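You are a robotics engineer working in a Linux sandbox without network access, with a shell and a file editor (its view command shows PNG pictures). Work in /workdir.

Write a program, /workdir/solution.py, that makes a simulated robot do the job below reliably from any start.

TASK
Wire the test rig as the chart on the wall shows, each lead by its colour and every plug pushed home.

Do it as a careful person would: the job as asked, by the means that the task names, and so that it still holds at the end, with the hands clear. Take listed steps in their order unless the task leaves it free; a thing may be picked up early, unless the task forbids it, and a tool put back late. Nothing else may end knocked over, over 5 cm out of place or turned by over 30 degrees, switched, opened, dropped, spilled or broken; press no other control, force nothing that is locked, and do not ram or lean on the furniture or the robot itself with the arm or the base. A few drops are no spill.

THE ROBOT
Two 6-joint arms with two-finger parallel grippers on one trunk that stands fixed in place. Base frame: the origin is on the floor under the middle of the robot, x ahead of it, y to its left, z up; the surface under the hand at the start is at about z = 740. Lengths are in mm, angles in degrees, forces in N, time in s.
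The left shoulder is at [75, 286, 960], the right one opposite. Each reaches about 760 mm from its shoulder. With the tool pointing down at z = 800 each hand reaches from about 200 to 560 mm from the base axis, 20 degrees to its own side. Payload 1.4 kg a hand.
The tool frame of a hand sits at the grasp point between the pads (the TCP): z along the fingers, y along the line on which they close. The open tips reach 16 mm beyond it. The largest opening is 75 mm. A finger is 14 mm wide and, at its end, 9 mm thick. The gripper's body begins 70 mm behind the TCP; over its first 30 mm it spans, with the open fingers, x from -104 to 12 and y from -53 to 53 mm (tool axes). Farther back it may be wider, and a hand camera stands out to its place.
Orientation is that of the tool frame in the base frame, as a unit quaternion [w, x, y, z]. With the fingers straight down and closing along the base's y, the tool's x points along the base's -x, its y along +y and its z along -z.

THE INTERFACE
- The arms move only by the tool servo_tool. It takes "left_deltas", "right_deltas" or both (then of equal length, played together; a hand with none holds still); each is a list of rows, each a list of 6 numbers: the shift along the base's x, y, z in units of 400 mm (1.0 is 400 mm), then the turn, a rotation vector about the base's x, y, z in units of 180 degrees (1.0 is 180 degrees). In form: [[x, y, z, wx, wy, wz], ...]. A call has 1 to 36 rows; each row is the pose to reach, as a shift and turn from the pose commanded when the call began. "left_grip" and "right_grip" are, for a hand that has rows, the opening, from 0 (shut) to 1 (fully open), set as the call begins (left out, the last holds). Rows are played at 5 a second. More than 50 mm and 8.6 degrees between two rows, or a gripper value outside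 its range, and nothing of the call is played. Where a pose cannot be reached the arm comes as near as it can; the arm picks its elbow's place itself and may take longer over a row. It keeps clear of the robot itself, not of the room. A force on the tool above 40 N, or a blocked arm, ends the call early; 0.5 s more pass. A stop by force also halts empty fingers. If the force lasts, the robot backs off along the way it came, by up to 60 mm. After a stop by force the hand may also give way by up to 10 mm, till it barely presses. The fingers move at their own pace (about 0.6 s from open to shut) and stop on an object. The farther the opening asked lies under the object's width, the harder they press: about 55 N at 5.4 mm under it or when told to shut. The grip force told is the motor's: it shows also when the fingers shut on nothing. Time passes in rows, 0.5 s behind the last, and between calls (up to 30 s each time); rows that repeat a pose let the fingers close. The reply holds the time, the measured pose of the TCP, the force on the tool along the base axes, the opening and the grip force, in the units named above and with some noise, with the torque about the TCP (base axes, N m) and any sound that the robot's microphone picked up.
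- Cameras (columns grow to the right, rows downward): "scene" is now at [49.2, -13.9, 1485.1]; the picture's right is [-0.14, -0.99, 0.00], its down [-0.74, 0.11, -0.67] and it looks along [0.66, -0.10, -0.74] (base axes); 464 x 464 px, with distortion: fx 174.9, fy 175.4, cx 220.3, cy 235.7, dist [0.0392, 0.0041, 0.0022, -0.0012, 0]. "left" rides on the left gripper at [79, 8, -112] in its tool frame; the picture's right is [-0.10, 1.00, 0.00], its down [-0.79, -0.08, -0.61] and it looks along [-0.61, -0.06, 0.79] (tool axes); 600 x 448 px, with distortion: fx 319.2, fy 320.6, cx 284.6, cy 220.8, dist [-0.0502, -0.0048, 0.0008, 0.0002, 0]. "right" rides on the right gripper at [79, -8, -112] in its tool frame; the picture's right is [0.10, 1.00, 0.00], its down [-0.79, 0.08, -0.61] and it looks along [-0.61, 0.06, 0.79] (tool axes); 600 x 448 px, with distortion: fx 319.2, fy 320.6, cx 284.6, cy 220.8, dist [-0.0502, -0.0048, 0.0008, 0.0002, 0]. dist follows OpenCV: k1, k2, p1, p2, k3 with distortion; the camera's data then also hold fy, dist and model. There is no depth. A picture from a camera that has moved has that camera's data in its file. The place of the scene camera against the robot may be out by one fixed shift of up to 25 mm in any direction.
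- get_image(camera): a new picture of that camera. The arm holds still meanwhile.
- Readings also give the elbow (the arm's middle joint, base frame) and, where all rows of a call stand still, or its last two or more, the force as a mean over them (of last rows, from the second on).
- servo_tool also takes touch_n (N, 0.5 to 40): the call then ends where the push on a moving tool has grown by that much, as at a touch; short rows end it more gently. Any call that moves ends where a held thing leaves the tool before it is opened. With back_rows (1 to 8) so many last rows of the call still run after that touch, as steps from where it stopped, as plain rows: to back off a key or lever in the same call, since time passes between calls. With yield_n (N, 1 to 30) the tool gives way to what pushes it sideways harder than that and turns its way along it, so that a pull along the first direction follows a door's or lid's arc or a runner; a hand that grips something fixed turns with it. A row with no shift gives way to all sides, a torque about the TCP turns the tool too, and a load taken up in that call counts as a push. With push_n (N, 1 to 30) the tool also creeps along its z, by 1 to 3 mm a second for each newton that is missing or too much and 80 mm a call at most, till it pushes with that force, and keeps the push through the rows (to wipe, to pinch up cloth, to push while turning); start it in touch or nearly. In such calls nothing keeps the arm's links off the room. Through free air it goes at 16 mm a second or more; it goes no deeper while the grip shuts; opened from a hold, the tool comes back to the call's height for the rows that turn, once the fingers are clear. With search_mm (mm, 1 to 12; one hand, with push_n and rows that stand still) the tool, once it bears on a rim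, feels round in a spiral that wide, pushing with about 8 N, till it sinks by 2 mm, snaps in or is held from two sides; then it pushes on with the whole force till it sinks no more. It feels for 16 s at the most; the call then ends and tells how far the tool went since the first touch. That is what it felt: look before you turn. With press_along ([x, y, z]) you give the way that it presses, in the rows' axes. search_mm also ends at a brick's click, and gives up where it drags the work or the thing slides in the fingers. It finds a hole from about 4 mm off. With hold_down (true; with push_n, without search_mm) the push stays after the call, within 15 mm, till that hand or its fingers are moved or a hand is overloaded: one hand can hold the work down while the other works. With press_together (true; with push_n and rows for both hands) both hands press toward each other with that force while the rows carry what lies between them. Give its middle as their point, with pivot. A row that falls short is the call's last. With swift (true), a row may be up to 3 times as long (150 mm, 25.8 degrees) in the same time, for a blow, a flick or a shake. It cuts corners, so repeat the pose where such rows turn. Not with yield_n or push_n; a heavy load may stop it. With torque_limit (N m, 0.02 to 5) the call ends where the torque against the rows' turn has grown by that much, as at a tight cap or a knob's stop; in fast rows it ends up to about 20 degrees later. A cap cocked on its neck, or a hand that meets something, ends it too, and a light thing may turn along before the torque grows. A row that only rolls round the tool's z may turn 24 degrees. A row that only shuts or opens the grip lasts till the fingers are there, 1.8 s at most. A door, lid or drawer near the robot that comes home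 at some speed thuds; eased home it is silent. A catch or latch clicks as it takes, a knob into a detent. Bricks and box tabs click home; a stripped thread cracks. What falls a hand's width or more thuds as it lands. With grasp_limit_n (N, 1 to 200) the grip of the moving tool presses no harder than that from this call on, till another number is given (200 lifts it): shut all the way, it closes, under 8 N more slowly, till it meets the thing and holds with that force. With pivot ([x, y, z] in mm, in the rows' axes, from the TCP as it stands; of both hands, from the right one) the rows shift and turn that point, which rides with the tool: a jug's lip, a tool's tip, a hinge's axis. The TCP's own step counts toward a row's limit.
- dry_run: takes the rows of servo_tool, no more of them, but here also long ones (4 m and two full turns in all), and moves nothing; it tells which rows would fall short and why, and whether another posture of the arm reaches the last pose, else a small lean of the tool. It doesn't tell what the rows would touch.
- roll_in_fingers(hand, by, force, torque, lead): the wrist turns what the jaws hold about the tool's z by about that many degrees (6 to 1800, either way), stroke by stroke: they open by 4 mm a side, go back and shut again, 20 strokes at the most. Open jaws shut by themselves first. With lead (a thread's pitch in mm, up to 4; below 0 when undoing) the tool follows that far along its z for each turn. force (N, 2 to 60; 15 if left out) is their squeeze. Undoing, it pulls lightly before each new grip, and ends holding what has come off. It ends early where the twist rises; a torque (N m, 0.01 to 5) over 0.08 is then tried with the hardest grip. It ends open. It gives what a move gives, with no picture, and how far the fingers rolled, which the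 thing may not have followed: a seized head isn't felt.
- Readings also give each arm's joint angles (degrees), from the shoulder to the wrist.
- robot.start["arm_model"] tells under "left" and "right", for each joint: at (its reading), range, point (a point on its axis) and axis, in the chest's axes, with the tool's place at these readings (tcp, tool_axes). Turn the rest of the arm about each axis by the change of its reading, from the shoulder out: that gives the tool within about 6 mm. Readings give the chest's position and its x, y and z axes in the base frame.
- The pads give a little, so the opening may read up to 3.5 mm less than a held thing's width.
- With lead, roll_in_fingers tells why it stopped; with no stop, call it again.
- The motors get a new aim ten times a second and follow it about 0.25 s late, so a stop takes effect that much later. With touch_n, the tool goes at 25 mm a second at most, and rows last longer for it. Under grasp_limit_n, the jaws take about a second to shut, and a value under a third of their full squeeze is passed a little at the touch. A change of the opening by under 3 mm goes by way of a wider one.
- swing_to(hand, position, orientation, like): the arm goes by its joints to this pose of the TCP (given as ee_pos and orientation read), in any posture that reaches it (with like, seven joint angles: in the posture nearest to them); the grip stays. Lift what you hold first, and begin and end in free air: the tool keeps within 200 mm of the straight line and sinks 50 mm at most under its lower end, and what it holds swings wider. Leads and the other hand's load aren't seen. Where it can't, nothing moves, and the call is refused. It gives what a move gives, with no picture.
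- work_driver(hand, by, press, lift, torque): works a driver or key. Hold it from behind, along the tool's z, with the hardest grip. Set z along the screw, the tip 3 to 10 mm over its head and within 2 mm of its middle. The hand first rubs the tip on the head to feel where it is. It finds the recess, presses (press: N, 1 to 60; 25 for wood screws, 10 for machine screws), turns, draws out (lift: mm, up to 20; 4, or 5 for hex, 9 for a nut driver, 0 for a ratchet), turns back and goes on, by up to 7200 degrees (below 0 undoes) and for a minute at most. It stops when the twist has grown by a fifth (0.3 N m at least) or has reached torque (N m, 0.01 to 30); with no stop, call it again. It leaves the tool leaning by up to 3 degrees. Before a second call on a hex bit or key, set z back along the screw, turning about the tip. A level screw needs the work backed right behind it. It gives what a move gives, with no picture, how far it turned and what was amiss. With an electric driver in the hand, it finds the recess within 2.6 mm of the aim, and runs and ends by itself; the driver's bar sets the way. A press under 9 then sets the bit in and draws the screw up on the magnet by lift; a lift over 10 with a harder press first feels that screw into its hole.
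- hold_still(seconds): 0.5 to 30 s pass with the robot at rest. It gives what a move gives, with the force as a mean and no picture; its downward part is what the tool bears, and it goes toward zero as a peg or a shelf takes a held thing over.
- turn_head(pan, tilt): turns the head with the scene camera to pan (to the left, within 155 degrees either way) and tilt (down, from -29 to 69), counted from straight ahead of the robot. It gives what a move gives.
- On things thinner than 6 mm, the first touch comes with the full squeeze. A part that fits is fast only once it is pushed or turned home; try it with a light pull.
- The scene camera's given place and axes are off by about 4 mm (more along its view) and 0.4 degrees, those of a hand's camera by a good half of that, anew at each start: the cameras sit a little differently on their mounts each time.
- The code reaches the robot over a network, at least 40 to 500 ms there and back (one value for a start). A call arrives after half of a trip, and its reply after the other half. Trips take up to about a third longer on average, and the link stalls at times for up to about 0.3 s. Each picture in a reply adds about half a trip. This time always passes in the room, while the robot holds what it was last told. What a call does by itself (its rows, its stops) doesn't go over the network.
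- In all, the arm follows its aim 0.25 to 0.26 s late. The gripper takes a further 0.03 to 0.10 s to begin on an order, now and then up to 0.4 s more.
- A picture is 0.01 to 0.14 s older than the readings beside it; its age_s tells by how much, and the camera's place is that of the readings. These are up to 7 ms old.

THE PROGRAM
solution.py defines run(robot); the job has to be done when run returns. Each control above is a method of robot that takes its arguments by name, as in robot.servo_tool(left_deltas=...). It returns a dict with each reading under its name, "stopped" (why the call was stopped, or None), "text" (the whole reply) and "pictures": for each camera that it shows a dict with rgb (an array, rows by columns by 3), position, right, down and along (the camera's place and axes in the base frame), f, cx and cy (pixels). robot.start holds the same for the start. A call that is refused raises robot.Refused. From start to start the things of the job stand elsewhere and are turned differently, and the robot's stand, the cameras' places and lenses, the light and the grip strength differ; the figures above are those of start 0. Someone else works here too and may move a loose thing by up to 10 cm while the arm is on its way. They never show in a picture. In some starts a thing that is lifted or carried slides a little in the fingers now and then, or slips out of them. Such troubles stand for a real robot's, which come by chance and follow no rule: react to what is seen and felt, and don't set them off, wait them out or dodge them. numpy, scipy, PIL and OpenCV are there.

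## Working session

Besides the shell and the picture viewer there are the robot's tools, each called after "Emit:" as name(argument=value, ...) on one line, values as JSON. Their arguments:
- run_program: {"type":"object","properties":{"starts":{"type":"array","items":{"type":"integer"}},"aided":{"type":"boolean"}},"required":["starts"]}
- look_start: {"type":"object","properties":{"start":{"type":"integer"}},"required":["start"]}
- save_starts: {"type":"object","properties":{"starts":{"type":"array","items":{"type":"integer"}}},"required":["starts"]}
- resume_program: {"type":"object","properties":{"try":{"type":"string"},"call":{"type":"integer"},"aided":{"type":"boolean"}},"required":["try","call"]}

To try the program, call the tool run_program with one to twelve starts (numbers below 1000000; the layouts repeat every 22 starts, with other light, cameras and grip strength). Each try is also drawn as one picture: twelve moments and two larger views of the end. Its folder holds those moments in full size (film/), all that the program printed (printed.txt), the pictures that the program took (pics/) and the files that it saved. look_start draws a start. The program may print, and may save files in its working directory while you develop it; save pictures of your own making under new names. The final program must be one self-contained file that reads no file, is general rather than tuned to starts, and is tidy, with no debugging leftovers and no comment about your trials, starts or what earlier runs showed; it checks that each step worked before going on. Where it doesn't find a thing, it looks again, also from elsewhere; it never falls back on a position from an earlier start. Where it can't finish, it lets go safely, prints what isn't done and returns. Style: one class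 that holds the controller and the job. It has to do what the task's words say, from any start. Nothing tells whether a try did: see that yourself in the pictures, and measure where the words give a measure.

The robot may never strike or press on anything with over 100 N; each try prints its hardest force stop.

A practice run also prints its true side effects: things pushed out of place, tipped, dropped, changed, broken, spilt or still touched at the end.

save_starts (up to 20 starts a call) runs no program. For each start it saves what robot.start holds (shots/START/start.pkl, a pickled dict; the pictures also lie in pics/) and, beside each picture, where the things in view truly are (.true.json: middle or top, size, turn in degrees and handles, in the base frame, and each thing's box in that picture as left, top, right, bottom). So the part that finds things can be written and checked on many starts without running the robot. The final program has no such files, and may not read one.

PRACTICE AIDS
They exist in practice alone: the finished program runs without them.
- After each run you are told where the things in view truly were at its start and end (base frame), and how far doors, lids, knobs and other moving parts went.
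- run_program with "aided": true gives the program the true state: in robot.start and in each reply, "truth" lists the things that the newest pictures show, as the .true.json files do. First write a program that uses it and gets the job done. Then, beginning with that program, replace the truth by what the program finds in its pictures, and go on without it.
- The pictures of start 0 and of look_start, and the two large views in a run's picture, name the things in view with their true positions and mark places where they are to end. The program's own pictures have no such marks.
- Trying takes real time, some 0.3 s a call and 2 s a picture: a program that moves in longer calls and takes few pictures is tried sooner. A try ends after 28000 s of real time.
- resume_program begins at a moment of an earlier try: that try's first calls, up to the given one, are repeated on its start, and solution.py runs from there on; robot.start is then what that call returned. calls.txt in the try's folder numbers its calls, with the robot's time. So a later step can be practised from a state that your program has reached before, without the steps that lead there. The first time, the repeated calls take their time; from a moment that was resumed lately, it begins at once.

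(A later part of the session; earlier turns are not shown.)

```bash
cd /workdir; sed -n 420,894p part1.py
```

```text
        aside = self.base() @ tool_pose((250, 480 * SIDE[arm.hand], 1000))
        if np.linalg.norm(aside[:3, 3] - self.tool(arm)[:3, 3]) > 30:
            self.go(arm, *self.raised(arm, self.tool(arm)), aside, speed=250.0)
        self.busy = None

    # -------------------------------------------------------------- pictures

    def look(self, arm):
        """A new picture from a hand, with all that is needed to measure in it."""
        picture = self.robot.get_image(camera=arm.hand)["pictures"][arm.hand]
        self.follow_motors(arm, self.read_camera(picture) @ inverse(arm.told_mount), arm.q)
        self.age_errors(arm)
        view = self.make_view(picture, self.tool(arm) @ arm.mount)
        view.free = self.clear_of_gripper(view, arm)
        return view

    @staticmethod
    def make_view(picture, camera):
        rgb = picture["rgb"].astype(np.float32)
        lens = np.array([[picture["f"], 0, picture["cx"]],
                         [0, picture.get("fy", picture["f"]), picture["cy"]], [0, 0, 1.0]])
        return SimpleNamespace(
            rgb=rgb, soft=np.sqrt(rgb + 4) / 4, camera=camera, lens=lens, tint=None, others=None,
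            dist=np.array(picture.get("dist", np.zeros(5)), float),
            free=np.ones(rgb.shape[:2], np.uint8))

    @staticmethod
    def project(view, points):
        """Pixels of points given in the camera's frame."""
        depth = np.maximum(points[..., 2], 1e-3)
        x, y = (np.clip(points[..., i] / depth, -3, 3) for i in (0, 1))
        k1, k2, p1, p2 = view.dist[:4]
        r2 = np.minimum(x * x + y * y, 3.0)
        scale = 1 + k1 * r2 + k2 * r2 * r2
        bent = np.stack([x * scale + 2 * p1 * x * y + p2 * (r2 + 2 * x * x),
                         y * scale + 2 * p2 * x * y + p1 * (r2 + 2 * y * y)], -1)
        return bent * np.diag(view.lens)[:2] + view.lens[:2, 2]

    def pixels(self, view, points):
        """Pixels of points given in the rig's frame."""
        return self.project(view, carry(inverse(view.camera), points))

    @staticmethod
    def on_plane(view, pixels, axis, level):
        """Where the rays of these pixels meet a plane across one of the rig's axes."""
        flat = cv2.undistortPoints(np.asarray(pixels, float).reshape(-1, 1, 2), view.lens, view.dist)
        rays = np.c_[flat[:, 0], np.ones(len(flat))] @ view.camera[:3, :3].T
        reach = (level - view.camera[axis, 3]) / rays[:, axis]
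        return view.camera[:3, 3] + rays * np.where(reach > 0, reach, 1e5)[:, None]

    @staticmethod
    def sample(image, pixels, how=cv2.INTER_LINEAR):
        return cv2.remap(image, pixels.astype(np.float32), None, how)

    @staticmethod
    def fill(mask, pixels, value=1):
        hull = cv2.convexHull(np.round(pixels * 8).astype(np.int32))
        cv2.fillConvexPoly(mask, hull, value, shift=3)

    def clear_of_gripper(self, view, arm):
        parts = [list(itertools.product((-100, 12), (-41, 41), (-100, -70)))]
        end = [(6, 0, 14.7), (6, 2.7, 14.7), (-6, 0, 14), (-6, 2.7, 14)]
        middle = [(6.7, 1.2, -14.8), (6.7, 7.6, -14.8), (-33, 1.4, -14.8), (-33, 7.6, -14.8)]
        root = [(8, 3, -70), (8, 23, -70), (8, 22, -51), (-90, 5, -50), (-90, 22, -50), (-90, 22, -70)]
        for sign in (1, -1):
            parts += [(np.array(part) + (0, arm.opening / 2, 0)) * (1, sign, 1)
                      for part in (end + middle, middle + root)]
        free = np.ones_like(view.free)
        for part in parts:
            self.fill(free, self.project(view, carry(inverse(arm.mount), part)), 0)
        return cv2.erode(free, np.ones((3, 3), np.uint8))

    def find_edges(self, view, place, edges, reach):
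        """Search the picture across each model edge.

        Gives for each sample the length in view that it stands for, and the
        pixel, normal and strength of what was found.
        """
        at = self.project(view, carry(place, edges[:, :3]))
        along = self.project(view, carry(place, edges[:, :3] + 0.1 * edges[:, 3:6])) - at
        length = 10 * np.linalg.norm(along, axis=1) + 1e-9
        along *= 10 / length[:, None]
        normal = along[:, ::-1] * (1, -1)
        bright = self.project(view, carry(place, edges[:, :3] + 0.1 * edges[:, 6:9])) - at
        sign = np.sign((bright * normal).sum(1))[:, None]
        steps = np.arange(-reach - 1.0, reach + 1.01, 0.5)
        grid = (at[:, None, None] + normal[:, None, None] * steps[:, None, None]
                + along[:, None, None] * np.array([-1.0, 0.0, 1.0])[:, None]).reshape(len(at), -1, 2)
        profile = self.sample(view.soft, grid, cv2.INTER_CUBIC).reshape(len(at), -1, 3, 3).mean(2)
        slope = profile[:, 2:] - profile[:, :-2]
        slope = np.where(sign == 0, np.sqrt((slope ** 2).mean(2)), slope.mean(2) * sign)
        free = self.sample(view.free, grid, cv2.INTER_NEAREST).reshape(len(at), -1, 3).all(2)
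        slope *= free[:, 2:] & free[:, :-2]
        steps = steps[1:-1]
        best = 1 + np.argmax((slope * np.exp(-0.5 * (steps / reach) ** 2))[:, 1:-1], 1)
        before, peak, after = (slope[np.arange(len(at)), best + i] for i in (-1, 0, 1))
        shift = steps[best] + 0.25 * np.clip(
            (before - after) / np.minimum(before - 2 * peak + after, -1e-6), -2, 2)
        middle = free.shape[1] // 2
        visible = free[:, middle - 3:middle + 4].all(1)
        strength = np.minimum(peak / 0.12, 1.0) * (peak > 0.035) * (peak > np.maximum(before, after) - 0.01)
        return length * visible, at + normal * shift[:, None], normal, strength

    def fit(self, view, place, outline, pivot, doubt, reaches, noise=1.0, start=np.zeros(6)):
        """Fit a model's pose in the camera's frame to the edges in the picture.

        outline(pose) gives the model's edges. The pose may shift and turn about
        the frame pivot, as far as the covariance doubt allows. The result tells
        the length (pixels) of the edges that match, and their share of all.
        """
        prior, inner = inverse(doubt), inverse(pivot) @ place
        change, known, matched, total = start, prior, 0.0, 0.0
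        place = pivot @ pose(change[:3], change[3:]) @ inner
        for reach in reaches:
            edges = outline(place)
            found = (edges[:, :3], *self.find_edges(view, place, edges, reach))
            points, length, pixels, normal, strength = (part[found[1] > 0] for part in found)
            length = np.minimum(length, 5.0)
            for _ in range(4):
                seen = carry(place, points)
                miss = ((pixels - self.project(view, seen)) * normal).sum(1)
                pull = np.c_[normal, -(normal * seen[:, :2]).sum(1) / seen[:, 2]]
                pull = pull * view.lens[0, 0] / seen[:, 2:] @ pivot[:3, :3]
                lever = carry(inverse(pivot), seen) - change[:3]
                jacobian = np.c_[pull, np.radians(np.cross(lever, pull))]
                weight = strength * ramp(length, -1, 3) / (1 + (miss / (reach / 4)) ** 2) / noise ** 2
                known = prior + jacobian.T @ (jacobian * weight[:, None])
                change = change + np.linalg.solve(known, jacobian.T @ (weight * miss) - prior @ change)
                place = pivot @ pose(change[:3], change[3:]) @ inner
            matched, total = length[(np.abs(miss) < 0.9) & (strength > 0)].sum(), length.sum()
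        return SimpleNamespace(place=place, change=change, doubt=inverse(known),
                               matched=matched, share=matched / max(total, 1.0))

    @staticmethod
    def ratios(rgb):
        """Each pixel's two colour ratios and its brightness, as logarithms."""
        red, green, blue = np.moveaxis(np.log(rgb + 6), -1, 0)
        return np.stack([red - green, blue - green, (red + green + blue) / 3], -1)

    @staticmethod
    def hue(tint, colour):
        """How much these tints look like a strong colour, from 0 to 1."""
        wanted = np.array(TINTS[colour], np.float32)
        part = tint[..., :2] @ wanted / (wanted @ wanted)
        stray = np.linalg.norm(tint[..., :2] - part[..., None] * wanted, axis=-1) / np.linalg.norm(wanted)
        return ramp(part, 0.25, 0.5) * ramp(stray / np.maximum(part, 0.2), 0.5, 0.3)

    def tints(self, view):
        """The picture's colour ratios and brightness, counted from the mat's."""
        if view.tint is None:
            tint = self.ratios(view.rgb)
            grid = np.stack(np.meshgrid(np.arange(-330, -20, 4.0), np.arange(-470, 470, 4.0), MAT_Z), -1)
            pixels = self.pixels(view, grid[:, :, 0])
            mat = self.sample(tint, pixels)[self.sample(view.free, pixels, cv2.INTER_NEAREST) > 0]
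            if len(mat) < 50:
                raise Trouble("the mat is not in view")
            view.tint = tint - np.median(mat, 0)
        return view.tint

    def likeness(self, view, colour):
        """How much each pixel looks like this colour, from 0 to 1."""
        if colour != "white":
            return self.hue(self.tints(view), colour) * view.free
        tint = cv2.GaussianBlur(self.tints(view), (0, 0), 0.8)
        mat = ((np.linalg.norm(tint[..., :2], axis=2) < 0.15) & (tint[..., :2].sum(2) < 0.14)) * view.free
        mat = mat.astype(np.float32)
        near = cv2.GaussianBlur(tint * mat[..., None], (0, 0), 14)
        tint = tint - near / (cv2.GaussianBlur(mat, (0, 0), 14)[..., None] + 1e-3)
        grey = ramp(np.linalg.norm(tint[..., :2] - np.float32(TINTS[colour]), axis=2), 0.3, 0.18)
        if view.camera[2, 3] < 130:       # in the hand's shadow, brightness tells nothing
            return grey * ramp(tint[..., :2].sum(2), 0.08, 0.18) * view.free
        return (grey * ramp(tint[..., :2].sum(2) + 0.3 * tint[..., 2], 0.12, 0.26)
                * ramp(tint[..., 2], -0.45, -0.15) * view.free)

    # ------------------------------------------------------- finding the rig

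    @staticmethod
    def hole_edges(socket):
        _, y, kind = socket
        w, h = np.array(KINDS[kind].hole) / 2
        if KINDS[kind].round:
            angles = np.radians(np.arange(0, 360, 30))
            return np.array([(0, y + w * c, w * s, 0, -s * w / 2, c * w / 2, 0, c, s)
                             for c, s in zip(np.cos(angles), np.sin(angles))])
        edges = []
        for sign in (1, -1):
            edges.append(edge((0, y - w + 1, sign * h), (0, y + w - 1, sign * h), 5, (0, 0, sign)))
            edges.append(edge((0, y + sign * w, 1 - h), (0, y + sign * w, h - 1), 4, (0, sign, 0)))
        return np.vstack(edges)

    def make_rig_edges(self):
        edges = [self.hole_edges(socket) for socket in PORTS + DEVICES]
        for y, (w, low, high) in [(0.0, HUB_FACE)] + [(y, DEVICE_FACE) for _, y, _ in DEVICES]:
            count = int(w / 4)
            edges.append(edge((0, y - w + 4, high), (0, y + w - 4, high), count, (0, 0, 1)))
            edges.append(edge((0, y - w + 4, low), (0, y + w - 4, low), count, (0, 0, -1 if y else 1)))
            for sign in (1, -1):
                edges.append(edge((1, y + sign * w, low + 4), (1, y + sign * w, high - 4), 6))
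        w, _, high = HUB_FACE
        edges.append(edge((RIG_DEPTH, 5 - w, high + 1), (RIG_DEPTH, w - 5, high + 1), 30, (-1, 0, 0)))
        return np.vstack(edges)

    def match_rig(self, view):
        """Match the colours of the boxes' tops. Gives the score and where the rig seems to be."""
        tint = self.tints(view)
        white = ramp(tint[..., 2], 0.1, 0.5) * ramp(np.linalg.norm(tint[..., :2] - 0.18, axis=2), 0.3, 0.15)
        dark = ramp(tint[..., 2], -0.15, -0.5)
        layers = np.dstack([white, self.likeness(view, "blue"), self.likeness(view, "red"), dark])
        x, y = np.meshgrid(np.arange(-240, 320, 3.0), np.arange(-750, 750, 3.0))
        grid, row = np.dstack([x, y, np.full_like(x, HUB_FACE[2])]), (x > -12) & (x < RIG_DEPTH)
        boxes = {name: row & (np.abs(y - at) < DEVICE_FACE[0]) for name, at, _ in DEVICES}
        rest = boxes["BATTERY"] | boxes["JOYSTICK"] | boxes["CAMERA"] | boxes["SPEAKER"]
        parts = (row & (np.abs(y) < HUB_FACE[0]), boxes["SONAR"], boxes["SERVO"], rest)
        near = [cv2.dilate(part.astype(np.uint8), np.ones((11, 11), np.uint8)) for part in parts]
        template = np.dstack([2.0 * part - around for part, around in zip(parts, near)]) * (1, 2, 2, 0.4)
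        rows, columns = np.nonzero(np.any(template, axis=2))
        corner = rows.min(), columns.min()
        template = template[corner[0]:rows.max() + 1, corner[1]:columns.max() + 1].astype(np.float32)
        best = (-np.inf, None)
        for yaw in np.arange(-15, 15.1, 1.5):
            turn = pose(turn=(0, 0, yaw))
            flat = self.sample(layers.astype(np.float32), self.pixels(view, carry(turn, grid)))
            _, score, _, at = cv2.minMaxLoc(cv2.matchTemplate(flat, template, cv2.TM_CCORR))
            if score > best[0]:
                best = (score, turn @ pose(grid[at[::-1]] - grid[corner]))
        return best[0] / template[template > 0].sum(), best[1]

    def find_rig_from_head(self):
        """Place the robot roughly in the rig's frame."""
        for pan, tilt in ((0, 55), (-10, 45), (12, 50)):
            self.robot.turn_head(pan=pan, tilt=tilt)
            picture = self.robot.get_image(camera="scene")["pictures"]["scene"]
            score, rig = self.match_rig(self.make_view(picture, self.base() @ self.read_camera(picture)))
            if score > 0.3:
                self.state[:4] = difference(inverse(rig) @ self.base(), np.eye(4))[[0, 1, 2, 5]]
                return
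        raise Trouble("the rig was not found")

    def spot_sockets(self, view):
        """The hub's sockets as a row of dark spots: their places in the rig and their pixels."""
        grey = view.soft.mean(2)
        dark = 1 - grey / cv2.morphologyEx(grey, cv2.MORPH_CLOSE, np.ones((21, 21), np.uint8))
        _, labels, sizes, spots = cv2.connectedComponentsWithStats(((dark > 0.25) * view.free).astype(np.uint8))
        depth = np.bincount(labels.ravel(), dark.ravel()) / sizes[:, 4]
        solid = sizes[:, 4] / (sizes[:, 2] * sizes[:, 3])
        at = self.on_plane(view, spots, 0, 0.0)[:, 1:]
        keep = (solid > 0.5) & (sizes[:, 4] > 3) & (sizes[:, 4] < 400) & (np.abs(at) < (220, 90)).all(1)
        spots, at, worth = spots[keep], at[keep], (depth * solid)[keep]
        ys = np.array([y for _, y, _ in PORTS])
        best = (0.0, [], [])
        for a, d in itertools.permutations(at, 2):
            if 96 < a[0] - d[0] < 144 and abs(a[1] - d[1]) < 30:
                row = d + np.outer((ys - ys[4]) / (ys[1] - ys[4]), a - d)
                gaps = np.linalg.norm(row[:, None] - at, axis=2)
                hit, nearest = gaps.min(1) < 2.5 + np.abs(ys - 20) / 40, gaps.argmin(1)
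                if hit.sum() >= 6 and worth[nearest[hit]].sum() > best[0]:
                    best = (worth[nearest[hit]].sum(), np.outer(ys[hit], (0, 1, 0)), spots[nearest[hit]])
        return best[1:]

    def find_rig_from_hand(self, arm, view):
        """A wide search for the rig in a hand's picture, for an arm whose errors are unknown."""
        sockets, spots = self.spot_sockets(view)
        if len(spots) == 0:
            return False
        before = self.state.copy()
        for _ in range(4):
            tool, sensitivity = self.tool(arm), self.sensitivity(arm)

            def sockets_at(change):
                moved = pose(tool[:3, 3] + change[:3], change[3:]) @ pose(-tool[:3, 3]) @ tool
                return self.project(view, carry(inverse(moved @ arm.mount), sockets)).ravel()

            now = sockets_at(np.zeros(6))
            jacobian = np.transpose([sockets_at(0.1 * step) - now for step in np.eye(6)]) * 10 @ sensitivity
            miss = spots.ravel() - now + jacobian @ (self.state - before)
            spread = jacobian @ self.doubt @ jacobian.T + 0.25 * np.eye(len(now))
            self.state = before + self.doubt @ jacobian.T @ np.linalg.solve(spread, miss)
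        view.camera = self.tool(arm) @ arm.mount
        if self.track_rig(arm, view, (3, 5, 6, 4, 3, 2, 2)):
            return True
        self.state = before
        return False

    def track_rig(self, arm, view, reaches=(6, 4, 2, 2), socket=None):
        """Measure the rig in a hand's picture and correct the model of the arm by it.

        A socket that is in plain view anchors the fit.
        """
        clear = SimpleNamespace(**vars(view))
        clear.free = view.free.copy()
        plugs = [(self.home(taken), taken[2]) for taken in self.plugged]
        if arm.held:
            plugs.append((self.tool(arm) @ arm.held.place, arm.held.kind))
        for place, kind in plugs:
            self.fill(clear.free, self.pixels(view, carry(place, self.plug_bounds(kind))), 0)
        edges = self.rig_edges[(self.rig_edges[:, 0] < 30) | (view.camera[2, 3] > 100)]
        start = np.zeros(6)
        if socket:
            start[1:3] = self.spot_hole(clear, socket)
            edges = np.vstack([edges] + [self.hole_edges(socket)] * 3)
        place, sensitivity = inverse(view.camera), self.sensitivity(arm)
        fit = self.fit(clear, place, lambda _: edges, place @ pose(self.tool(arm)[:3, 3]),
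                       sensitivity @ self.doubt @ sensitivity.T, reaches, start=start)
        view.rig, view.start = fit, start  # dev
        if fit.matched < 100 or fit.share < 0.45:
            return False
        self.learn(sensitivity, -fit.change, fit.doubt)
        view.camera = self.tool(arm) @ arm.mount
        return True

    def spot_hole(self, view, socket):
        """How far (y, z) from its expected place the dark hole of a socket is seen."""
        edges = self.hole_edges(socket)
        shifts = np.array(list(itertools.product([0.0], *[np.arange(-5, 5.1, 0.25)] * 2)))
        sides = [self.pixels(view, shifts[:, None] + edges[:, :3] + out * edges[:, 6:]) for out in (-0.5, 0.4)]
        inside, outside = (self.sample(view.soft, side).mean(2) for side in sides)
        free = self.sample(view.free, sides[0]) * self.sample(view.free, sides[1])
        score = (np.clip(outside - inside, -0.15, 0.15) * free).mean(1)
        return shifts[np.argmax(score - 0.0008 * (shifts ** 2).sum(1)), 1:]

    def calibrate_mount(self, arm, view):
        """Find how the camera sits on its hand, from the outline of the open fingers."""
        edges = []
        for sign in (1, -1):
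            for line, outward, count in ((FINGER_BACK, (0, sign, 0), 12), (FINGER_END, (0, 0, 1), 4),
                                         (FINGER_FRONT, (0, -sign, 0), 8)):
                line = (np.array(line) + (0, arm.opening / 2, 0)) * (1, sign, 1)
                edges += [edge(a, b, count, outward) for a, b in zip(line, line[1:])]
        view.free[:] = 1
        fit = self.fit(view, inverse(arm.told_mount), lambda _: np.vstack(edges), np.eye(4),
                       np.diag(np.repeat([3.0, 0.25], 3) ** 2), (14, 10, 6, 3, 2), 0.5)
        if fit.share > 0.7:
            arm.mount = inverse(fit.place)
        return fit.share > 0.7

    # ----------------------------------------------------- finding the plugs

    @staticmethod
    def home(socket, gap=0.0):
        """The pose of a plug in this socket, or drawn out of it by gap."""
        return pose((-HALF_LENGTH - gap, socket[1], 0))

    @staticmethod
    def section(kind, grow=0.0):
        """The corners (y, z) of the cross-section of a plug's body."""
        if KINDS[kind].round:
            angles = np.radians(np.arange(0, 360, 15))
            return (HALF_HEIGHT + grow) * np.c_[np.cos(angles), np.sin(angles)]
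        half = np.array([KINDS[kind].width / 2, HALF_HEIGHT]) + grow - 0.4
        return half * [(1, -1), (1, 1), (-1, 1), (-1, -1)]

    def plug_body(self, kind, grow=0.0):
        return np.array([(sign * (HALF_LENGTH + grow), y, z)
                         for sign in (1, -1) for y, z in self.section(kind, grow)])

    @staticmethod
    def plug_sleeve(grow=0.0):
        angles = np.radians(np.arange(0, 360, 30))
        return np.array([(x, (r + grow) * np.cos(a), (r + grow) * np.sin(a)) for a in angles
                         for x, r in ((-HALF_LENGTH, 4.0), (-HALF_LENGTH - SLEEVE - grow, 2.6))])

    def plug_bounds(self, kind):
        return np.vstack([self.plug_body(kind, 1.5), self.plug_sleeve(1.5)])

    def plug_edges(self, view, kind, place):
        """The edges of a plug's body that a camera sees when the plug has this pose."""
        eye, corners, length = inverse(place)[:3, 3], self.section(kind), HALF_LENGTH - 0.25
        following = np.roll(corners, -1, 0)
        outward = (following - corners)[:, ::-1] * (1, -1)
        facing = ((eye[1:] - corners) * outward).sum(1) > 4 * np.linalg.norm(outward, axis=1)
        smooth, edges = KINDS[kind].round, []
        for i, (a, b) in enumerate(zip(corners, following)):
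            if (facing[i] != facing[i - 1]) or (facing[i] and not smooth):
                edges.append(edge((1 - length, *a), (length - 1, *a), 8))
            inset = 0.0 if smooth else 0.08 * (b - a)
            for x in (length, -length):
                if facing[i] or eye[0] / x > 1:
                    edges.append(edge((x, *(a + inset)), (x, *(b - inset)), 1 if smooth else 8))
        edges = np.vstack(edges or [np.zeros((0, 9))])
        if eye[0] > 0:
            return edges
        sleeve = cv2.convexHull(self.project(view, carry(place, self.plug_sleeve(0.7))).astype(np.float32))
        pixels = self.project(view, carry(place, edges[:, :3])).tolist()
        return edges[[cv2.pointPolygonTest(sleeve, pixel, False) < 0 for pixel in pixels]]

    def match_plug(self, view, likeness, kind, places, slack):
        """Which of these poses (camera's frame), shifted across the view, fits a colour's patch."""
        best = (-1.0, None)
        padded = cv2.copyMakeBorder(likeness.astype(np.float32), *[300] * 4, cv2.BORDER_CONSTANT)
        for place in places:
            scale = view.lens[0, 0] / place[2, 3]
            tail = [(x - HALF_LENGTH - SLEEVE, y, z) for x, y, z in itertools.product((0, -5), (-2, 2), (-2, 2))]
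            tip = list(itertools.product((HALF_LENGTH, HALF_LENGTH + 9), (-6, 6), (-3, 3)))
            shapes = [self.project(view, carry(place, points)) + 300 for points in (
                self.plug_body(kind), self.plug_sleeve(), tail, self.plug_body(kind, 4.0),
                self.plug_sleeve(4.0), tip)]
            low = np.vstack(shapes).min(0).astype(int)
            size = np.vstack(shapes).max(0).astype(int) - low + 2
            masks = [np.zeros(size[::-1], np.float32) for _ in shapes]
            for mask, shape in zip(masks, shapes):
                self.fill(mask, shape - low)
            body, sleeve, tail, around, around_sleeve, tip = masks
            inside = np.maximum.reduce([body, sleeve, tail])
            outside = np.maximum(around, around_sleeve) * (1 - inside) * (1 - tip)
            stem = inside - body
            template = (body / body.sum() * 0.8 + stem / max(stem.sum(), 1) * 0.2 - outside / outside.sum())
            room = int(slack * scale) + 1
            (left, top), (right, bottom) = low - room, low + size + room
            if min(left, top) < 0 or right > padded.shape[1] or bottom > padded.shape[0]:
                continue
            scores = cv2.matchTemplate(padded[top:bottom, left:right], template, cv2.TM_CCORR)
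            _, score, _, at = cv2.minMaxLoc(scores)
            if score > best[0]:
                best = (score, pose(np.r_[(np.array(at) - room) / scale, 0]) @ place)
        return best

    def lying_plug(self, view, likeness, kind, point, yaws, spread):
        """The plug on the mat with one of these yaws, about spread from this point, if any."""
        places = [inverse(view.camera) @ pose(point, (0, 0, yaw)) for yaw in yaws]
        score, place = self.match_plug(view, likeness, kind, places, 6.0 + spread)
        if score < 0.5:
            return None
        place, eye, doubt = view.camera @ place, view.camera[:3, 3], np.array([spread, spread, 2.0])
        ray = (place[:3, 3] - eye) / doubt
        place[:3, 3] = eye + ray * doubt * ((point - eye) / doubt @ ray) / (ray @ ray)
        plug = self.trace_plug(view, kind, place, np.diag(np.r_[doubt, 1.0, 1.0, 6.0] ** 2), (4, 3, 2, 2))
        plug.score = score + 0.3 * plug.share
        return plug

    def trace_plug(self, view, kind, place, doubt, reaches):
        """Refine the pose of a lying plug by its edges."""
        place = inverse(view.camera) @ place
        fit = self.fit(view, place, lambda p: self.plug_edges(view, kind, p), place, doubt, reaches)
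        place = view.camera @ fit.place
        return SimpleNamespace(place=pose(place[:3, 3], (0, 0, heading(place))),
                               doubt=fit.doubt, share=fit.share)

    def follow_plug(self, view, colour, kind, plug):
        """Measure a lying plug again from nearer by. None if it is no longer there."""
        doubt = plug.doubt + np.diag(np.array([0.7, 0.7, 0.7, 0.5, 0.5, 1.0]) ** 2)
        tries = [self.trace_plug(view, kind, plug.place @ pose(shift), doubt, (5, 4, 3, 2, 2))
                 for shift in ((0, 0, 0), (0, 2, 0), (0, -2, 0), (0, 0, 2), (0, 0, -2))]
        best = max(tries, key=lambda found: found.share - 0.05 * np.linalg.norm(
            found.place[:3, 3] - plug.place[:3, 3]))
        return best if best.share > 0.4 and self.cover(view, colour, kind, best.place) > 0.3 else None

    def cover(self, view, colour, kind, place):
        """How much of what is in view of a plug's body with this pose has this colour."""
        body = np.zeros_like(view.free)
        self.fill(body, self.pixels(view, carry(place, self.plug_body(kind, -0.7))))
        body = (body * view.free) > 0
        return self.likeness(view, colour)[body].mean() if body.sum() > 20 else 0.0

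    def spot_plugs(self, view, colour, kind):
        """The plugs of one colour that lie on the mat in this picture, best first."""
        likeness = self.likeness(view, colour)
        for socket in self.plugged:
            self.fill(likeness, self.pixels(view, carry(self.home(socket), self.plug_bounds(socket[2]))), 0)
        thick = cv2.distanceTransform((likeness > 0.5).astype(np.uint8), cv2.DIST_L2, 5)
        rows, columns = np.nonzero((thick > 2) & (thick >= cv2.dilate(thick, np.ones((9, 9), np.uint8))))
        if len(rows) == 0:
            return []
        points = self.on_plane(view, np.c_[columns, rows], 2, REST_Z)
        radius = thick[rows, columns] * carry(inverse(view.camera), points)[:, 2] / view.lens[0, 0]
        on_mat = (points[:, 0] < -14) & (points[:, 0] > -480) & (np.abs(points[:, 1]) < 530)
        found, tried = [], []
        for i in np.argsort(-radius):
            if not (on_mat[i] and 4.0 < radius[i] < 14) or len(tried) > 5 \
                    or any(np.linalg.norm(points[i] - other) < 12 for other in tried):
                continue
            tried.append(points[i])
            plug = self.lying_plug(view, likeness, kind, points[i], range(0, 360, 12), 5.0)
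            if plug and all(np.linalg.norm(plug.place[:3, 3] - other.place[:3, 3]) > 12 for other in found):
                found.append(plug)
        return sorted(found, key=lambda plug: -plug.score)
```

```bash
cd /workdir; cat part2.py
```

```text
    def overlook(self, arm, point):
        """Look down on a point of the mat."""
        usual = np.clip((carry(inverse(self.base()), point)[0] - 330) / 10, -15, 15)
        for lean, height in itertools.product(usual + np.array([0, 12, -12, 24]), (290, 250, 340)):
            goal = tool_pose((0, 0, 0), 0, lean)
            eye = point + height * np.array([-np.tan(np.radians(lean + 20)), 0, 1])
            goal[:3, 3] = eye - goal[:3, :3] @ arm.mount[:3, 3]
            if self.has_room(arm, goal):
                self.travel(arm, goal, opening=0.0)
                view = self.look(arm)
                self.track_rig(arm, view)
                return view
        return None

    def survey_points(self, side):
        nearest = carry(self.base(), (215, 0, 0))[0]
        return [np.array([x, y * side, REST_Z]) for x, y in
                ((-100, 110), (-100, 330), (max(-255, nearest), 330), (max(-255, nearest), 110))]

    @staticmethod
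    def merge(plugs):
        """One entry for each plug that was seen more than once, best first."""
        result = []
        for plug in sorted(plugs, key=lambda plug: -plug.score):
            if all(np.linalg.norm(plug.place[:3, 3] - other.place[:3, 3]) > 30 for other in result):
                result.append(plug)
        return result

    def survey(self, arm):
        """Note the plugs that lie on this arm's side of the mat."""
        for point in self.survey_points(SIDE[arm.hand]):
            view = self.overlook(arm, point)
            for colour, (device, _) in self.leads.items() if view else ():
                found = self.loose.get(colour, []) + self.spot_plugs(view, colour, device[2])
                self.loose[colour] = self.merge(found)[:2]

    def find_plug(self, colour, socket):
        """Look for the loose plug that is meant for this socket, first where it was seen last."""
        mate, = set(self.leads[colour]) - {socket}
        count = 1 if mate in self.plugged else 2

        def choose(plugs):
            return max(plugs, key=lambda plug: plug.place[1, 3] * (socket[1] - mate[1]))

        points = self.survey_points(1) + self.survey_points(-1)
        known = self.loose.get(colour, [])[:count]
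        expected = np.r_[choose(known).place[:2, 3] if known else (-150, socket[1]), REST_Z]
        if mate in self.plugged:
            anchor = np.array([-40, mate[1], REST_Z])
            expected = anchor + (expected - anchor) * min(1.0, LEAD_REACH / np.linalg.norm(expected - anchor))
        points.sort(key=lambda point: np.linalg.norm(point - expected))
        found = []
        for point in [expected] + points:
            view = self.overlook(self.arm_near(point[1], socket), point)
            found = self.merge(found + (self.spot_plugs(view, colour, socket[2]) if view else []))[:count]
            sure = [plug for plug in found if plug.score > 0.75]
            self.note("seen", colour, f1(point[:2], 0), [(f1(p.place[:2, 3], 0), round(heading(p.place)), round(p.score, 2)) for p in found])  # dev
            near = [plug for plug in sure if np.linalg.norm(plug.place[:3, 3] - expected) < 120]
            if len(sure) == count:
                break
            if near and len(known) == count:
                found = near[:1] + [plug for plug in known if plug is not choose(known)]
                break
        if not found:
            raise Trouble("no loose %s plug was found" % colour)
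        self.loose[colour] = found
        return choose(found)

    def arm_near(self, y, socket):
        """The arm on a socket's side, unless y lies well over on the other."""
        side = y if abs(y) > 180 else socket[1]
        return self.arms["left" if side > 0 else "right"]

    def crowding(self, view, colour, place):
        """How much of the mat around a plug with this pose is taken by other leads."""
        grid = np.stack(np.meshgrid(np.arange(-40, 32, 1.5), np.arange(-28, 28.1, 1.5), -3.0), -1)[:, :, 0]
        pixels = self.pixels(view, carry(place, grid))
        if view.others is None:
            view.others = sum(self.likeness(view, other) for other in TINTS if other != colour)
            view.others = (np.minimum(view.others, 1) + 0.03 * (1 - view.free)).astype(np.float32)
        inside = self.sample(np.ones_like(view.others), pixels)
        return np.mean(self.sample(view.others, pixels) + 0.03 * (1 - inside))

    # ------------------------------------------------------------- the chart

    def read_chart(self, view):
        """The two sockets of each colour. Empty unless the whole chart reads clearly."""

        def wall(points):
            points = CHART + np.insert(points, 0, 0.0, axis=-1)
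            return self.ratios(self.sample(view.rgb, self.pixels(view, points)))

        grid = np.dstack(np.meshgrid(np.arange(-300.0, 300), np.arange(-200.0, 200)))
        tint = wall(grid)
        red = self.hue(tint - np.median(tint[100:300, 100:500], (0, 1)), "red") > 0.5
        _, _, sizes, spots = cv2.connectedComponentsWithStats(red.astype(np.uint8))
        spots = spots[(sizes[:, 2:4].max(1) < 18) & (sizes[:, 4] > 8)] + grid[0, 0]
        if len(spots) < 4:
            return {}
        pins = spots[np.linalg.norm(CHART_PINS[:, None] - spots, axis=2).argmin(1)]
        if np.ptp(pins - CHART_PINS, axis=0).max() > 30:
            return {}
        warp = cv2.getPerspectiveTransform(np.float32(CHART_PINS), np.float32(pins))
        patch = np.dstack(np.meshgrid(np.arange(-11.0, 12), np.arange(-3.0, 4)))

        def line_colour(point):
            across = wall(cv2.perspectiveTransform(patch + point, warp)).mean(0)
            across = (across - across[[0, 1, -2, -1]].mean(0))[6:-6]
            scores = {colour: self.hue(across, colour).sum() for colour in TINTS if colour != "white"}
            colour = max(scores, key=scores.get)
            if scores[colour] > 1:
                return colour
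            return "white" if np.ptp(across[:, 2]) > 0.1 else None

        ports, devices = ([line_colour(point) for point in row] for row in (CHART_PORTS, CHART_DEVICES))
        self.note("chart", ports, devices)  # dev
        if any(ports.count(colour) != 1 or devices.count(colour) != 1 for colour in TINTS):
            return {}
        leads = {colour: (DEVICES[devices.index(colour)], PORTS[ports.index(colour)]) for colour in TINTS}
        return leads if all(device[2] == port[2] for device, port in leads.values()) else {}

    def study_chart(self, arm):
        for position, lean in (((-230, 0, 300), 62), ((-250, 60 * SIDE[arm.hand], 300), 55),
                               ((-200, 0, 340), 52), ((-270, 0, 260), 68)):
            if not self.leads and self.has_room(arm, tool_pose(position, 0, lean)):
                self.travel(arm, tool_pose(position, 0, lean), opening=0.0)
                self.leads = self.read_chart(self.look(arm))

    # -------------------------------------------------------------- planning

    @staticmethod
    def hold(lean, yaw=0.0, roll=0.0, along=-6.3):
        """A hand's pose in the frame of a lying plug, with its fingertips just above the mat."""
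        hand = pose(turn=(roll, 0, 0)) @ tool_pose((0, 0, 0), yaw, lean)
        tips = carry(hand, list(itertools.product((-6, 6), (-15, 15), (14.7,))))
        hand[:3, 3] = -carry(hand, FINGERTIP) + (along, 0, 0)
        hand[2, 3] = -4.5 - tips[:, 2].min()
        return hand

    def can_take(self, arm, goal, margin=7.0):
        return self.has_room(arm, goal, margin) and self.has_room(arm, pose((0, 0, 50)) @ goal, margin)

    def arms_for(self, socket):
        return sorted(self.arms.values(), key=lambda arm: -SIDE[arm.hand] * socket[1])

    def plan_insertion(self, place, socket, margin=7.0):
        """An arm and a hold for taking a lying plug straight into its socket, if there is one.

        The fingers flare, so the hand has to lean back to get a plug home.
        """
        for arm in self.arms_for(socket):
            for lean, yaw in ((45, 0), (40, 0), (45, 10), (45, -10), (40, 10), (40, -10), (35, 0),
                              (35, 10), (35, -10)):
                hold = self.hold(lean, yaw)
                if arm.ready and self.can_take(arm, place @ hold, margin) and all(
                        self.posture(arm, self.home(socket, gap) @ self.hold(lean), 7.0) is not None
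                        for gap in (0, 45)):
                    return arm, hold
        return None

    def plan_turn(self, place, colour, socket):
        """Arms and holds for taking a plug from above, most natural first."""
        toward_robot = np.sign(np.sin(np.radians(heading(place) - self.state[3])))
        options = sorted(
            itertools.product((15, 0, -15, 30), (0, 12, -12, 24, -24), (0, 10, 20), (0, 180), (0, 1)),
            key=lambda o: abs(o[0] - 12) / 15 + abs(o[1]) / 8 + o[2] / 5 + o[3] / 90 + 4 * o[4])
        for lean, yaw, roll, flip, other in options:
            arm = self.arms_for(socket)[other]
            hold = self.hold(lean, yaw + flip, roll * toward_robot, -2.0)
            if arm.ready and self.can_take(arm, place @ hold):
                yield arm, hold, self.hold(lean, flip, 0.0, -2.0)

    def resting_places(self, colour, socket, view=None):
        """Poses in front of a socket in which a plug may be laid down, best first."""
        mate, = set(self.leads[colour]) - {socket}
        side = np.sign(socket[1] - mate[1])
        options = []
        for x, shift, yaw in itertools.product((-90, -120, -150, -185, -220), (-90, -60, -30, 0, 30),
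                                               (40, 20, 60, 0)):
            place = pose((x, socket[1] + side * shift, REST_Z), (0, 0, side * yaw))
            slack = LEAD_REACH - np.linalg.norm(place[:2, 3] - (-40, mate[1]))
            if mate not in self.plugged or slack > 30:
                cost = abs(x + 115) / 100 + abs(shift + 20) / 100 + abs(yaw - 35) / 40
                options.append((cost + (40 * self.crowding(view, colour, place) if view else 0), place))
        return [place for _, place in sorted(options, key=lambda option: option[0])]

    # -------------------------------------------------------------- handling

    @staticmethod
    def between_jaws(place):
        """The nearest pose (tool's frame) that shut jaws allow a plug."""
        flipped = place[1, 1] < 0
        pitch = np.degrees(np.arctan2(-place[2, 0], place[0, 0]))
        return pose(place[:3, 3] * (1, 0, 1), (0, pitch, 0)) @ pose(turn=(180 * flipped, 0, 0))

    def reach_for(self, arm, place, hold, height):
        """The hand's pose this high above a plug, turned a little if it has to be."""
        for yaw in (0, 4, -4, 8, -8):
            goal = pose((0, 0, height)) @ place @ pose(turn=(0, 0, yaw)) @ hold
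            if self.posture(arm, goal) is not None:
                return goal
        raise Trouble("the plug is out of reach")

    def pick_up(self, arm, hold, plug, colour, kind):
        """Close in on a lying plug under the eye of the hand's camera, and grip it."""
        self.travel(arm, self.reach_for(arm, plug.place, hold, 50), opening=KINDS[kind].width + 13)
        view = self.look(arm)
        self.track_rig(arm, view)
        likeness, point = self.likeness(view, colour), np.r_[plug.place[:2, 3], REST_Z]
        yaws = heading(plug.place) + np.arange(-18, 19, 6)
        plug = self.lying_plug(view, likeness, kind, point, yaws, 7.0)
        if plug is None:
            raise Trouble("the %s plug is not where it was seen" % colour)
        self.note("  hover", f1(plug.place[:3, 3]), round(heading(plug.place)), round(plug.score, 2), round(plug.share, 2))  # dev
        for height in (14, 0, 12, 0, 12, 0):
            self.go(arm, self.reach_for(arm, plug.place, hold, height), speed=60.0)
            view = self.look(arm)
            found = self.follow_plug(view, colour, kind, plug)
            if found is None and self.cover(view, colour, kind, plug.place) < 0.2:
                raise Trouble("the %s plug was lost from view" % colour)
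            plug = found or plug
            miss = carry(inverse(plug.place) @ self.tool(arm), FINGERTIP) - carry(hold, FINGERTIP)
            self.note("  at", height, f1(plug.place[:3, 3]), round(heading(plug.place)), found and round(found.share, 2), "miss", f1(miss))  # dev
            if height == 0 and np.all(np.abs(miss) < (3.0, 5.0, 3.5)):
                break
        else:
            raise Trouble("the fingers did not get around the %s plug" % colour)
        self.shut_on(arm, plug.place, colour, kind)

    def shut_on(self, arm, place, colour, kind):
        self.grip(arm, 0.0, 6)
        self.note("  width", arm.opening, self.reply[arm.hand + "_finger_force"])  # dev
        if not -4.0 < arm.opening - KINDS[kind].width < 0.5:
            raise Trouble("the fingers did not shut on the %s plug alone" % colour)
        arm.held = SimpleNamespace(colour=colour, kind=kind,
                                   place=self.between_jaws(inverse(self.tool(arm)) @ place))

    def let_go(self, arm):
        width = KINDS[arm.held.kind].width if arm.held else arm.opening
        arm.held = None
        self.grip(arm, min(width + 11, FULL_OPENING), 4)

    def measure_held(self, arm, view):
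        """Find how the plug sits between the fingers; it may have slid."""
        held = arm.held
        if arm.opening < KINDS[held.kind].width - 6:
            raise Trouble("the %s plug slipped out" % held.colour)
        doubt = np.diag(np.array([1.0, 0.02, 1.5, 0.02, 3.0, 0.02]) ** 2)
        fits = []
        for x, z, pitch in itertools.product((0, -5, 5), (0, -3, 3), (0, -8, 8, -16, 16)):
            place = inverse(arm.mount) @ held.place @ pose((x, 0, z), (0, pitch, 0))
            fit = self.fit(view, place, lambda p: self.plug_edges(view, held.kind, p), place,
                           doubt, (4, 3, 2), 0.7)
            fit.slide = difference(inverse(held.place) @ arm.mount @ fit.place, np.eye(4))
            fits.append(fit)
        best = max(fits, key=lambda fit: fit.matched * (1 + fit.share)
                   * (1 - 0.025 * np.linalg.norm(fit.slide / np.repeat([1, 3], 3))))
        self.note("  held", round(best.share, 2), round(best.matched), f1(best.slide[[0, 2, 4]]))  # dev
        if best.share > 0.45:
            held.place = arm.mount @ best.place
        return best.share > 0.45

    def lay_down(self, arm, place):
        """Put the held plug on the mat with this pose."""
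        colour, goal = arm.held.colour, place @ inverse(arm.held.place)
        self.travel(arm, pose((0, 0, 20)) @ goal)
        self.go(arm, pose((0, 0, 1)) @ goal, speed=50.0)
        self.let_go(arm)
        self.loose[colour] = [SimpleNamespace(place=place, score=1.0)] + self.loose[colour]

    def turn_plug(self, plug, colour, socket):
        """Lay a plug in front of its socket, turned so that it can be taken for plugging in."""
        self.note("turning", colour)  # dev
        arm = self.arm_near(socket[1], socket)
        places = self.resting_places(colour, socket, self.overlook(arm, np.array([-150, socket[1], REST_Z])))
        arm, hold, place = self.choose_turn(plug.place, places, colour, socket)
        self.note("  with", arm.hand, "hold", f1(difference(hold, tool_pose((0, 0, 0)))[3:], 0), "to", f1(place[:2, 3], 0), round(heading(place)))  # dev
        self.pick_up(arm, hold, plug, colour, socket[2])
        self.loose[colour] = [other for other in self.loose[colour] if other is not plug]
        self.lay_down(arm, place)

    def choose_turn(self, start, places, colour, socket):
        """The arm, hold and new place for a plug; where none is ideal, one that is a step on the way."""
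        holds = list(itertools.islice(self.plan_turn(start, colour, socket), 12))
        halfway = [place @ pose(turn=(0, 0, np.sign(heading(start)) * 50)) for place in places[:10]]
        for place, ideal in [(place, True) for place in places[:40]] + [(place, False) for place in halfway]:
            for arm, hold, aligned in holds:
                if self.can_take(arm, place @ aligned, 9.0):
                    if not ideal or self.plan_insertion(place, socket, 15.0):
                        return arm, hold, place
                    break
        raise Trouble("the %s plug is out of reach" % colour)

    # ----------------------------------------------------------- plugging in

    def tip(self, arm, socket):
        """Where the held plug's tip is, counted from the mouth of a socket."""
        place = self.tool(arm) @ arm.held.place
        return carry(place, (HALF_LENGTH + KINDS[socket[2]].tip, 0, 0)) - (0, socket[1], 0)

    def aim(self, arm, socket, depth, aside=(0, 0)):
        """The hand's pose that puts the held plug's tip this deep into a socket."""
        return pose((0, *aside)) @ self.home(socket, KINDS[socket[2]].tip - depth) @ inverse(arm.held.place)

    def take_aim(self, arm):
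        """Measure both the rig and the held plug in one picture."""
        view = self.look(arm)
        if not (self.track_rig(arm, view) or self.track_rig(arm, view, (14, 9, 6, 4, 2, 2))):
            raise Trouble("the rig was lost from view")
        self.note("  rig", round(view.rig.share, 2), view.rig.count, f1(view.rig.change))  # dev
        return self.measure_held(arm, view)

    def push(self, arm, socket, aside, *forces):
        depth = min(self.tip(arm, socket)[0], KINDS[socket[2]].tip) + 1
        self.press(arm, self.aim(arm, socket, depth, aside), np.array([0, socket[1], 0]), *forces)
        self.note("  push", f1(np.max(forces, 0)), f1(self.tip(arm, socket)), self.truth(arm.held.colour, socket))  # dev

    def feel_for_socket(self, arm, socket, aside):
        """Slide the tip over the face to a spot and try it there. True if the tip went in."""
        force = np.array([3.0, 0.0, 0.0])
        for _ in range(5):
            miss = aside - self.tip(arm, socket)[1:]
            force[1:] = np.clip(force[1:] + 0.5 * miss, -3.5, 3.5)
            self.push(arm, socket, aside, force, force)
            if np.linalg.norm(aside - self.tip(arm, socket)[1:]) < 1.2:
                break
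        touch = self.tip(arm, socket)[0]
        self.push(arm, socket, aside, *np.linspace(force, (10, 0, 0), 4), (10, 0, 0), (10, 0, 0))
        depth = self.tip(arm, socket)[0]
        return depth > 6.0 or (depth > 3.0 and depth - touch > 2.0)

    def push_home(self, arm, socket, force=22.0):
        self.plugged[socket] = arm.held.colour
        strength = np.r_[np.linspace(10, force, 8), force, force, np.linspace(force, 0, 6)]
        try:
            self.push(arm, socket, (0, 0), *np.outer(strength, (1, 0, 0)))
        except Trouble as trouble:
            print("While pushing:", trouble)
        self.let_go(arm)
        self.go(arm, pose((-12, 0, 32)) @ self.tool(arm), speed=80.0)

    def insert(self, arm, socket):
        """Bring the held plug to its socket and push it home."""
        self.travel(arm, self.aim(arm, socket, -30))
        self.take_aim(arm)
        for aside in np.array([(0, 0), (0, 0), (1.5, 0), (-1.5, 0), (0, 1.5), (0, -1.5), (2, 2), (-2, 2)]):
            self.go(arm, self.aim(arm, socket, -6, aside + (0, 0.7)), speed=50.0)
            if not self.take_aim(arm):
                raise Trouble("the %s plug does not sit right in the fingers" % arm.held.colour)
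            self.note("  before", f1(self.tip(arm, socket)))  # dev
            self.go(arm, self.aim(arm, socket, 3, aside + (0, 0.7)), speed=25.0)
            self.note("  touch", f1(self.tip(arm, socket)), self.truth(arm.held.colour, socket))  # dev
            if self.feel_for_socket(arm, socket, aside):
                self.push_home(arm, socket)
                return
            self.push(arm, socket, aside, *np.linspace((8, 0, 0), (0, 0, 0), 4))
            self.go(arm, self.aim(arm, socket, -16), speed=40.0)
        raise Trouble("the %s plug did not go into %s" % (arm.held.colour, socket[0]))

    def gap(self, view, socket):
        """How far the plug in a socket stands out from home. None if there is no plug."""
        doubt = np.diag(np.array([2.0, 0.3, 0.3, 0.5, 0.7, 0.7]) ** 2)
        fits = []
        for gap in (0, 2, 4, 7, 10):
            place = inverse(view.camera) @ self.home(socket, gap)
            fits.append(self.fit(view, place, lambda p: self.plug_edges(view, socket[2], p), place,
                                 doubt, (3, 2, 2), 0.7))
        best = max(fits, key=lambda fit: fit.share)
        place = view.camera @ best.place
        cover = self.cover(view, self.plugged[socket], socket[2], place)
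        self.note("  gap", socket[0], [(round(-HALF_LENGTH - (view.camera @ f.place)[0, 3], 1), round(f.share, 2)) for f in fits], "cover", round(cover, 2), self.truth(self.plugged[socket], socket))  # dev
        return -HALF_LENGTH - place[0, 3] if best.share > 0.35 and cover > 0.25 else None

    def inspect(self, arm, socket):
        """Look at the plug in a socket, from more than one place if need be. Gives its gap."""
        for x, shift, z, lean in ((-50, 0, 60, 25), (-60, 35, 50, 30), (-60, -35, 50, 30)):
            goal = tool_pose((x, socket[1] + shift, z), 0, lean)
            if self.posture(arm, goal) is not None:
                self.travel(arm, goal, opening=50.0)
                view = self.look(arm)
                gap = self.gap(view, socket) if self.track_rig(arm, view, (8, 6, 4, 2, 2)) else None
                if gap is not None:
                    return gap
        return None

    def push_again(self, arm, socket, gap):
        """Take hold of a plug that is in its socket but not home, and push."""
        place, hold = self.home(socket, gap), self.hold(48)
        self.travel(arm, pose((-10, 0, 28)) @ place @ hold, opening=KINDS[socket[2]].width + 13)
        self.track_rig(arm, self.look(arm))
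        self.go(arm, place @ hold, speed=40.0)
        self.shut_on(arm, place, self.plugged[socket], socket[2])
        self.push(arm, socket, (0, 0), *np.linspace((0, 0, 0), (10, 0, 0), 4))
        self.push_home(arm, socket, 27.0)

    # --------------------------------------------------------------- the job

    def connect(self, colour, socket):
        """Get a plug of this colour home in this socket."""
        arm = self.arms_for(socket)[0]
        if socket not in self.plugged:
            for turns in itertools.count():
                plug = self.find_plug(colour, socket)
                plan = self.plan_insertion(plug.place, socket)
                if plan:
                    break
                if turns == 3:
                    raise Trouble("the %s plug does not stay turned toward the rig" % colour)
                self.turn_plug(plug, colour, socket)
            arm, hold = plan
            self.note("taking", colour, arm.hand, f1(difference(hold, tool_pose((0, 0, 0)))[3:], 0))  # dev
            self.pick_up(arm, hold, plug, colour, socket[2])
            self.loose[colour] = [other for other in self.loose[colour] if other is not plug]
            self.insert(arm, socket)
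        for pushes in itertools.count():
            gap = self.inspect(arm, socket)
            if gap is None:
                del self.plugged[socket]
                raise Trouble("there is no plug in %s" % socket[0])
            if gap < HOME_GAP:
                self.seated.add(socket)
                return
            if pushes == 2:
                raise Trouble("the plug in %s does not go home" % socket[0])
            self.push_again(arm, socket, gap)

    def recover(self):
        """Lay down what the working hand holds, and take the hand up."""
        arm = self.busy
        try:
            if arm and arm.held and arm.opening > 6:
                place = self.tool(arm) @ arm.held.place
                if place[0, 3] > -50:
                    self.go(arm, pose((-25, 0, 0)) @ self.tool(arm), speed=40.0)
                self.lay_down(arm, pose((min(place[0, 3], -90), place[1, 3], REST_Z), (0, 0, heading(place))))
        except Trouble as trouble:
            print("While laying a plug down:", trouble)
        try:
            if arm:
                self.let_go(arm)
                self.go(arm, *self.raised(arm, self.tool(arm)) or [self.tool(arm)], speed=100.0)
        except Trouble as trouble:
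            print("While taking the hand up:", trouble)

    def get_arm_ready(self, arm):
        """Measure a hand's camera against its fingers, and then the arm against the rig."""
        side = SIDE[arm.hand]
        for x, y, z, lean in ((-200, 170, 150, 0), (-180, 260, 120, 10), (-150, 100, 120, 10)):
            self.travel(arm, tool_pose((x, y * side, z), 0, lean), opening=FULL_OPENING)
            if self.calibrate_mount(arm, self.look(arm)):
                break
        for x, y, z, lean in ((-150, 40, 150, 40), (-120, 20, 110, 40), (-170, 70, 170, 45), (-110, 0, 90, 35)):
            self.travel(arm, tool_pose((x, y * side, z), 0, lean), opening=0.0)
            if self.find_rig_from_hand(arm, self.look(arm)):
                arm.ready = True
                return
        raise Trouble("the %s hand's camera did not find the hub" % arm.hand)

    def get_ready(self):
        self.state[:4] = (-530, 80, -778, 0)
        for arm in self.arms.values():
            self.park(arm)
        self.find_rig_from_head()
        for arm in (self.arms["right"], self.arms["left"]):
            self.get_arm_ready(arm)
            self.study_chart(arm)
            self.survey(arm)
        if not self.leads:
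            raise Trouble("the chart could not be read")
        self.note("base", f1(self.state[:4]), {c: [(f1(p.place[:2, 3], 0), round(heading(p.place)), round(p.score, 2)) for p in l] for c, l in self.loose.items()})  # dev

    def unfinished(self):
        return [(colour, socket) for colour, sockets in self.leads.items()
                for socket in sockets if socket not in self.seated]

    def wire(self):
        """Side by side, the leads nearest to the rig first. What fails is tried again later."""
        nearness = {colour: np.mean([plug.place[0, 3] for plug in self.loose.get(colour, [])] or [-400])
                    for colour in self.leads}
        while True:
            due = [(self.failures[socket] // 2, -np.sign(self.leads[colour][0][1]), -nearness[colour],
                    socket in PORTS, colour, socket) for colour, socket in self.unfinished()
                   if self.failures[socket] < MOST_TRIES]
            if not due:
                return
            colour, socket = min(due)[-2:]
            self.mark(colour, socket)  # dev
            try:
                self.connect(colour, socket)
            except Trouble as trouble:
                print("%s plug for %s: %s" % (colour, socket[0], trouble))
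                self.failures[socket] += 1
                self.recover()

    def check_all(self):
        """Look at all plugs once more, since a later lead may have tugged at an earlier one."""
        for y in (-330, -210, -80, 80, 210, 330):
            arm = self.arm_near(y, ("", y))
            self.travel(arm, tool_pose((-55, y, 70), 0, 25), opening=FULL_OPENING)
            view = self.look(arm)
            tracked = self.track_rig(arm, view, (8, 6, 4, 2, 2))
            for socket in [socket for socket in self.seated if abs(socket[1] - y) < 50]:
                gap = self.gap(view, socket) if tracked else None
                if gap is None or gap > HOME_GAP:
                    self.seated.discard(socket)

    def run(self):
        try:
            self.get_ready()
            self.wire()
            self.check_all()
            self.wire()
        except Trouble as trouble:
            print("Stopped:", trouble)
            self.recover()
        if self.busy:
            self.park(self.busy)
        for colour, socket in self.unfinished():
            print("Not done: the %s plug is not home in %s" % (colour, socket[0]))
        if self.leads and not self.unfinished():
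            print("All plugs are home.")
```

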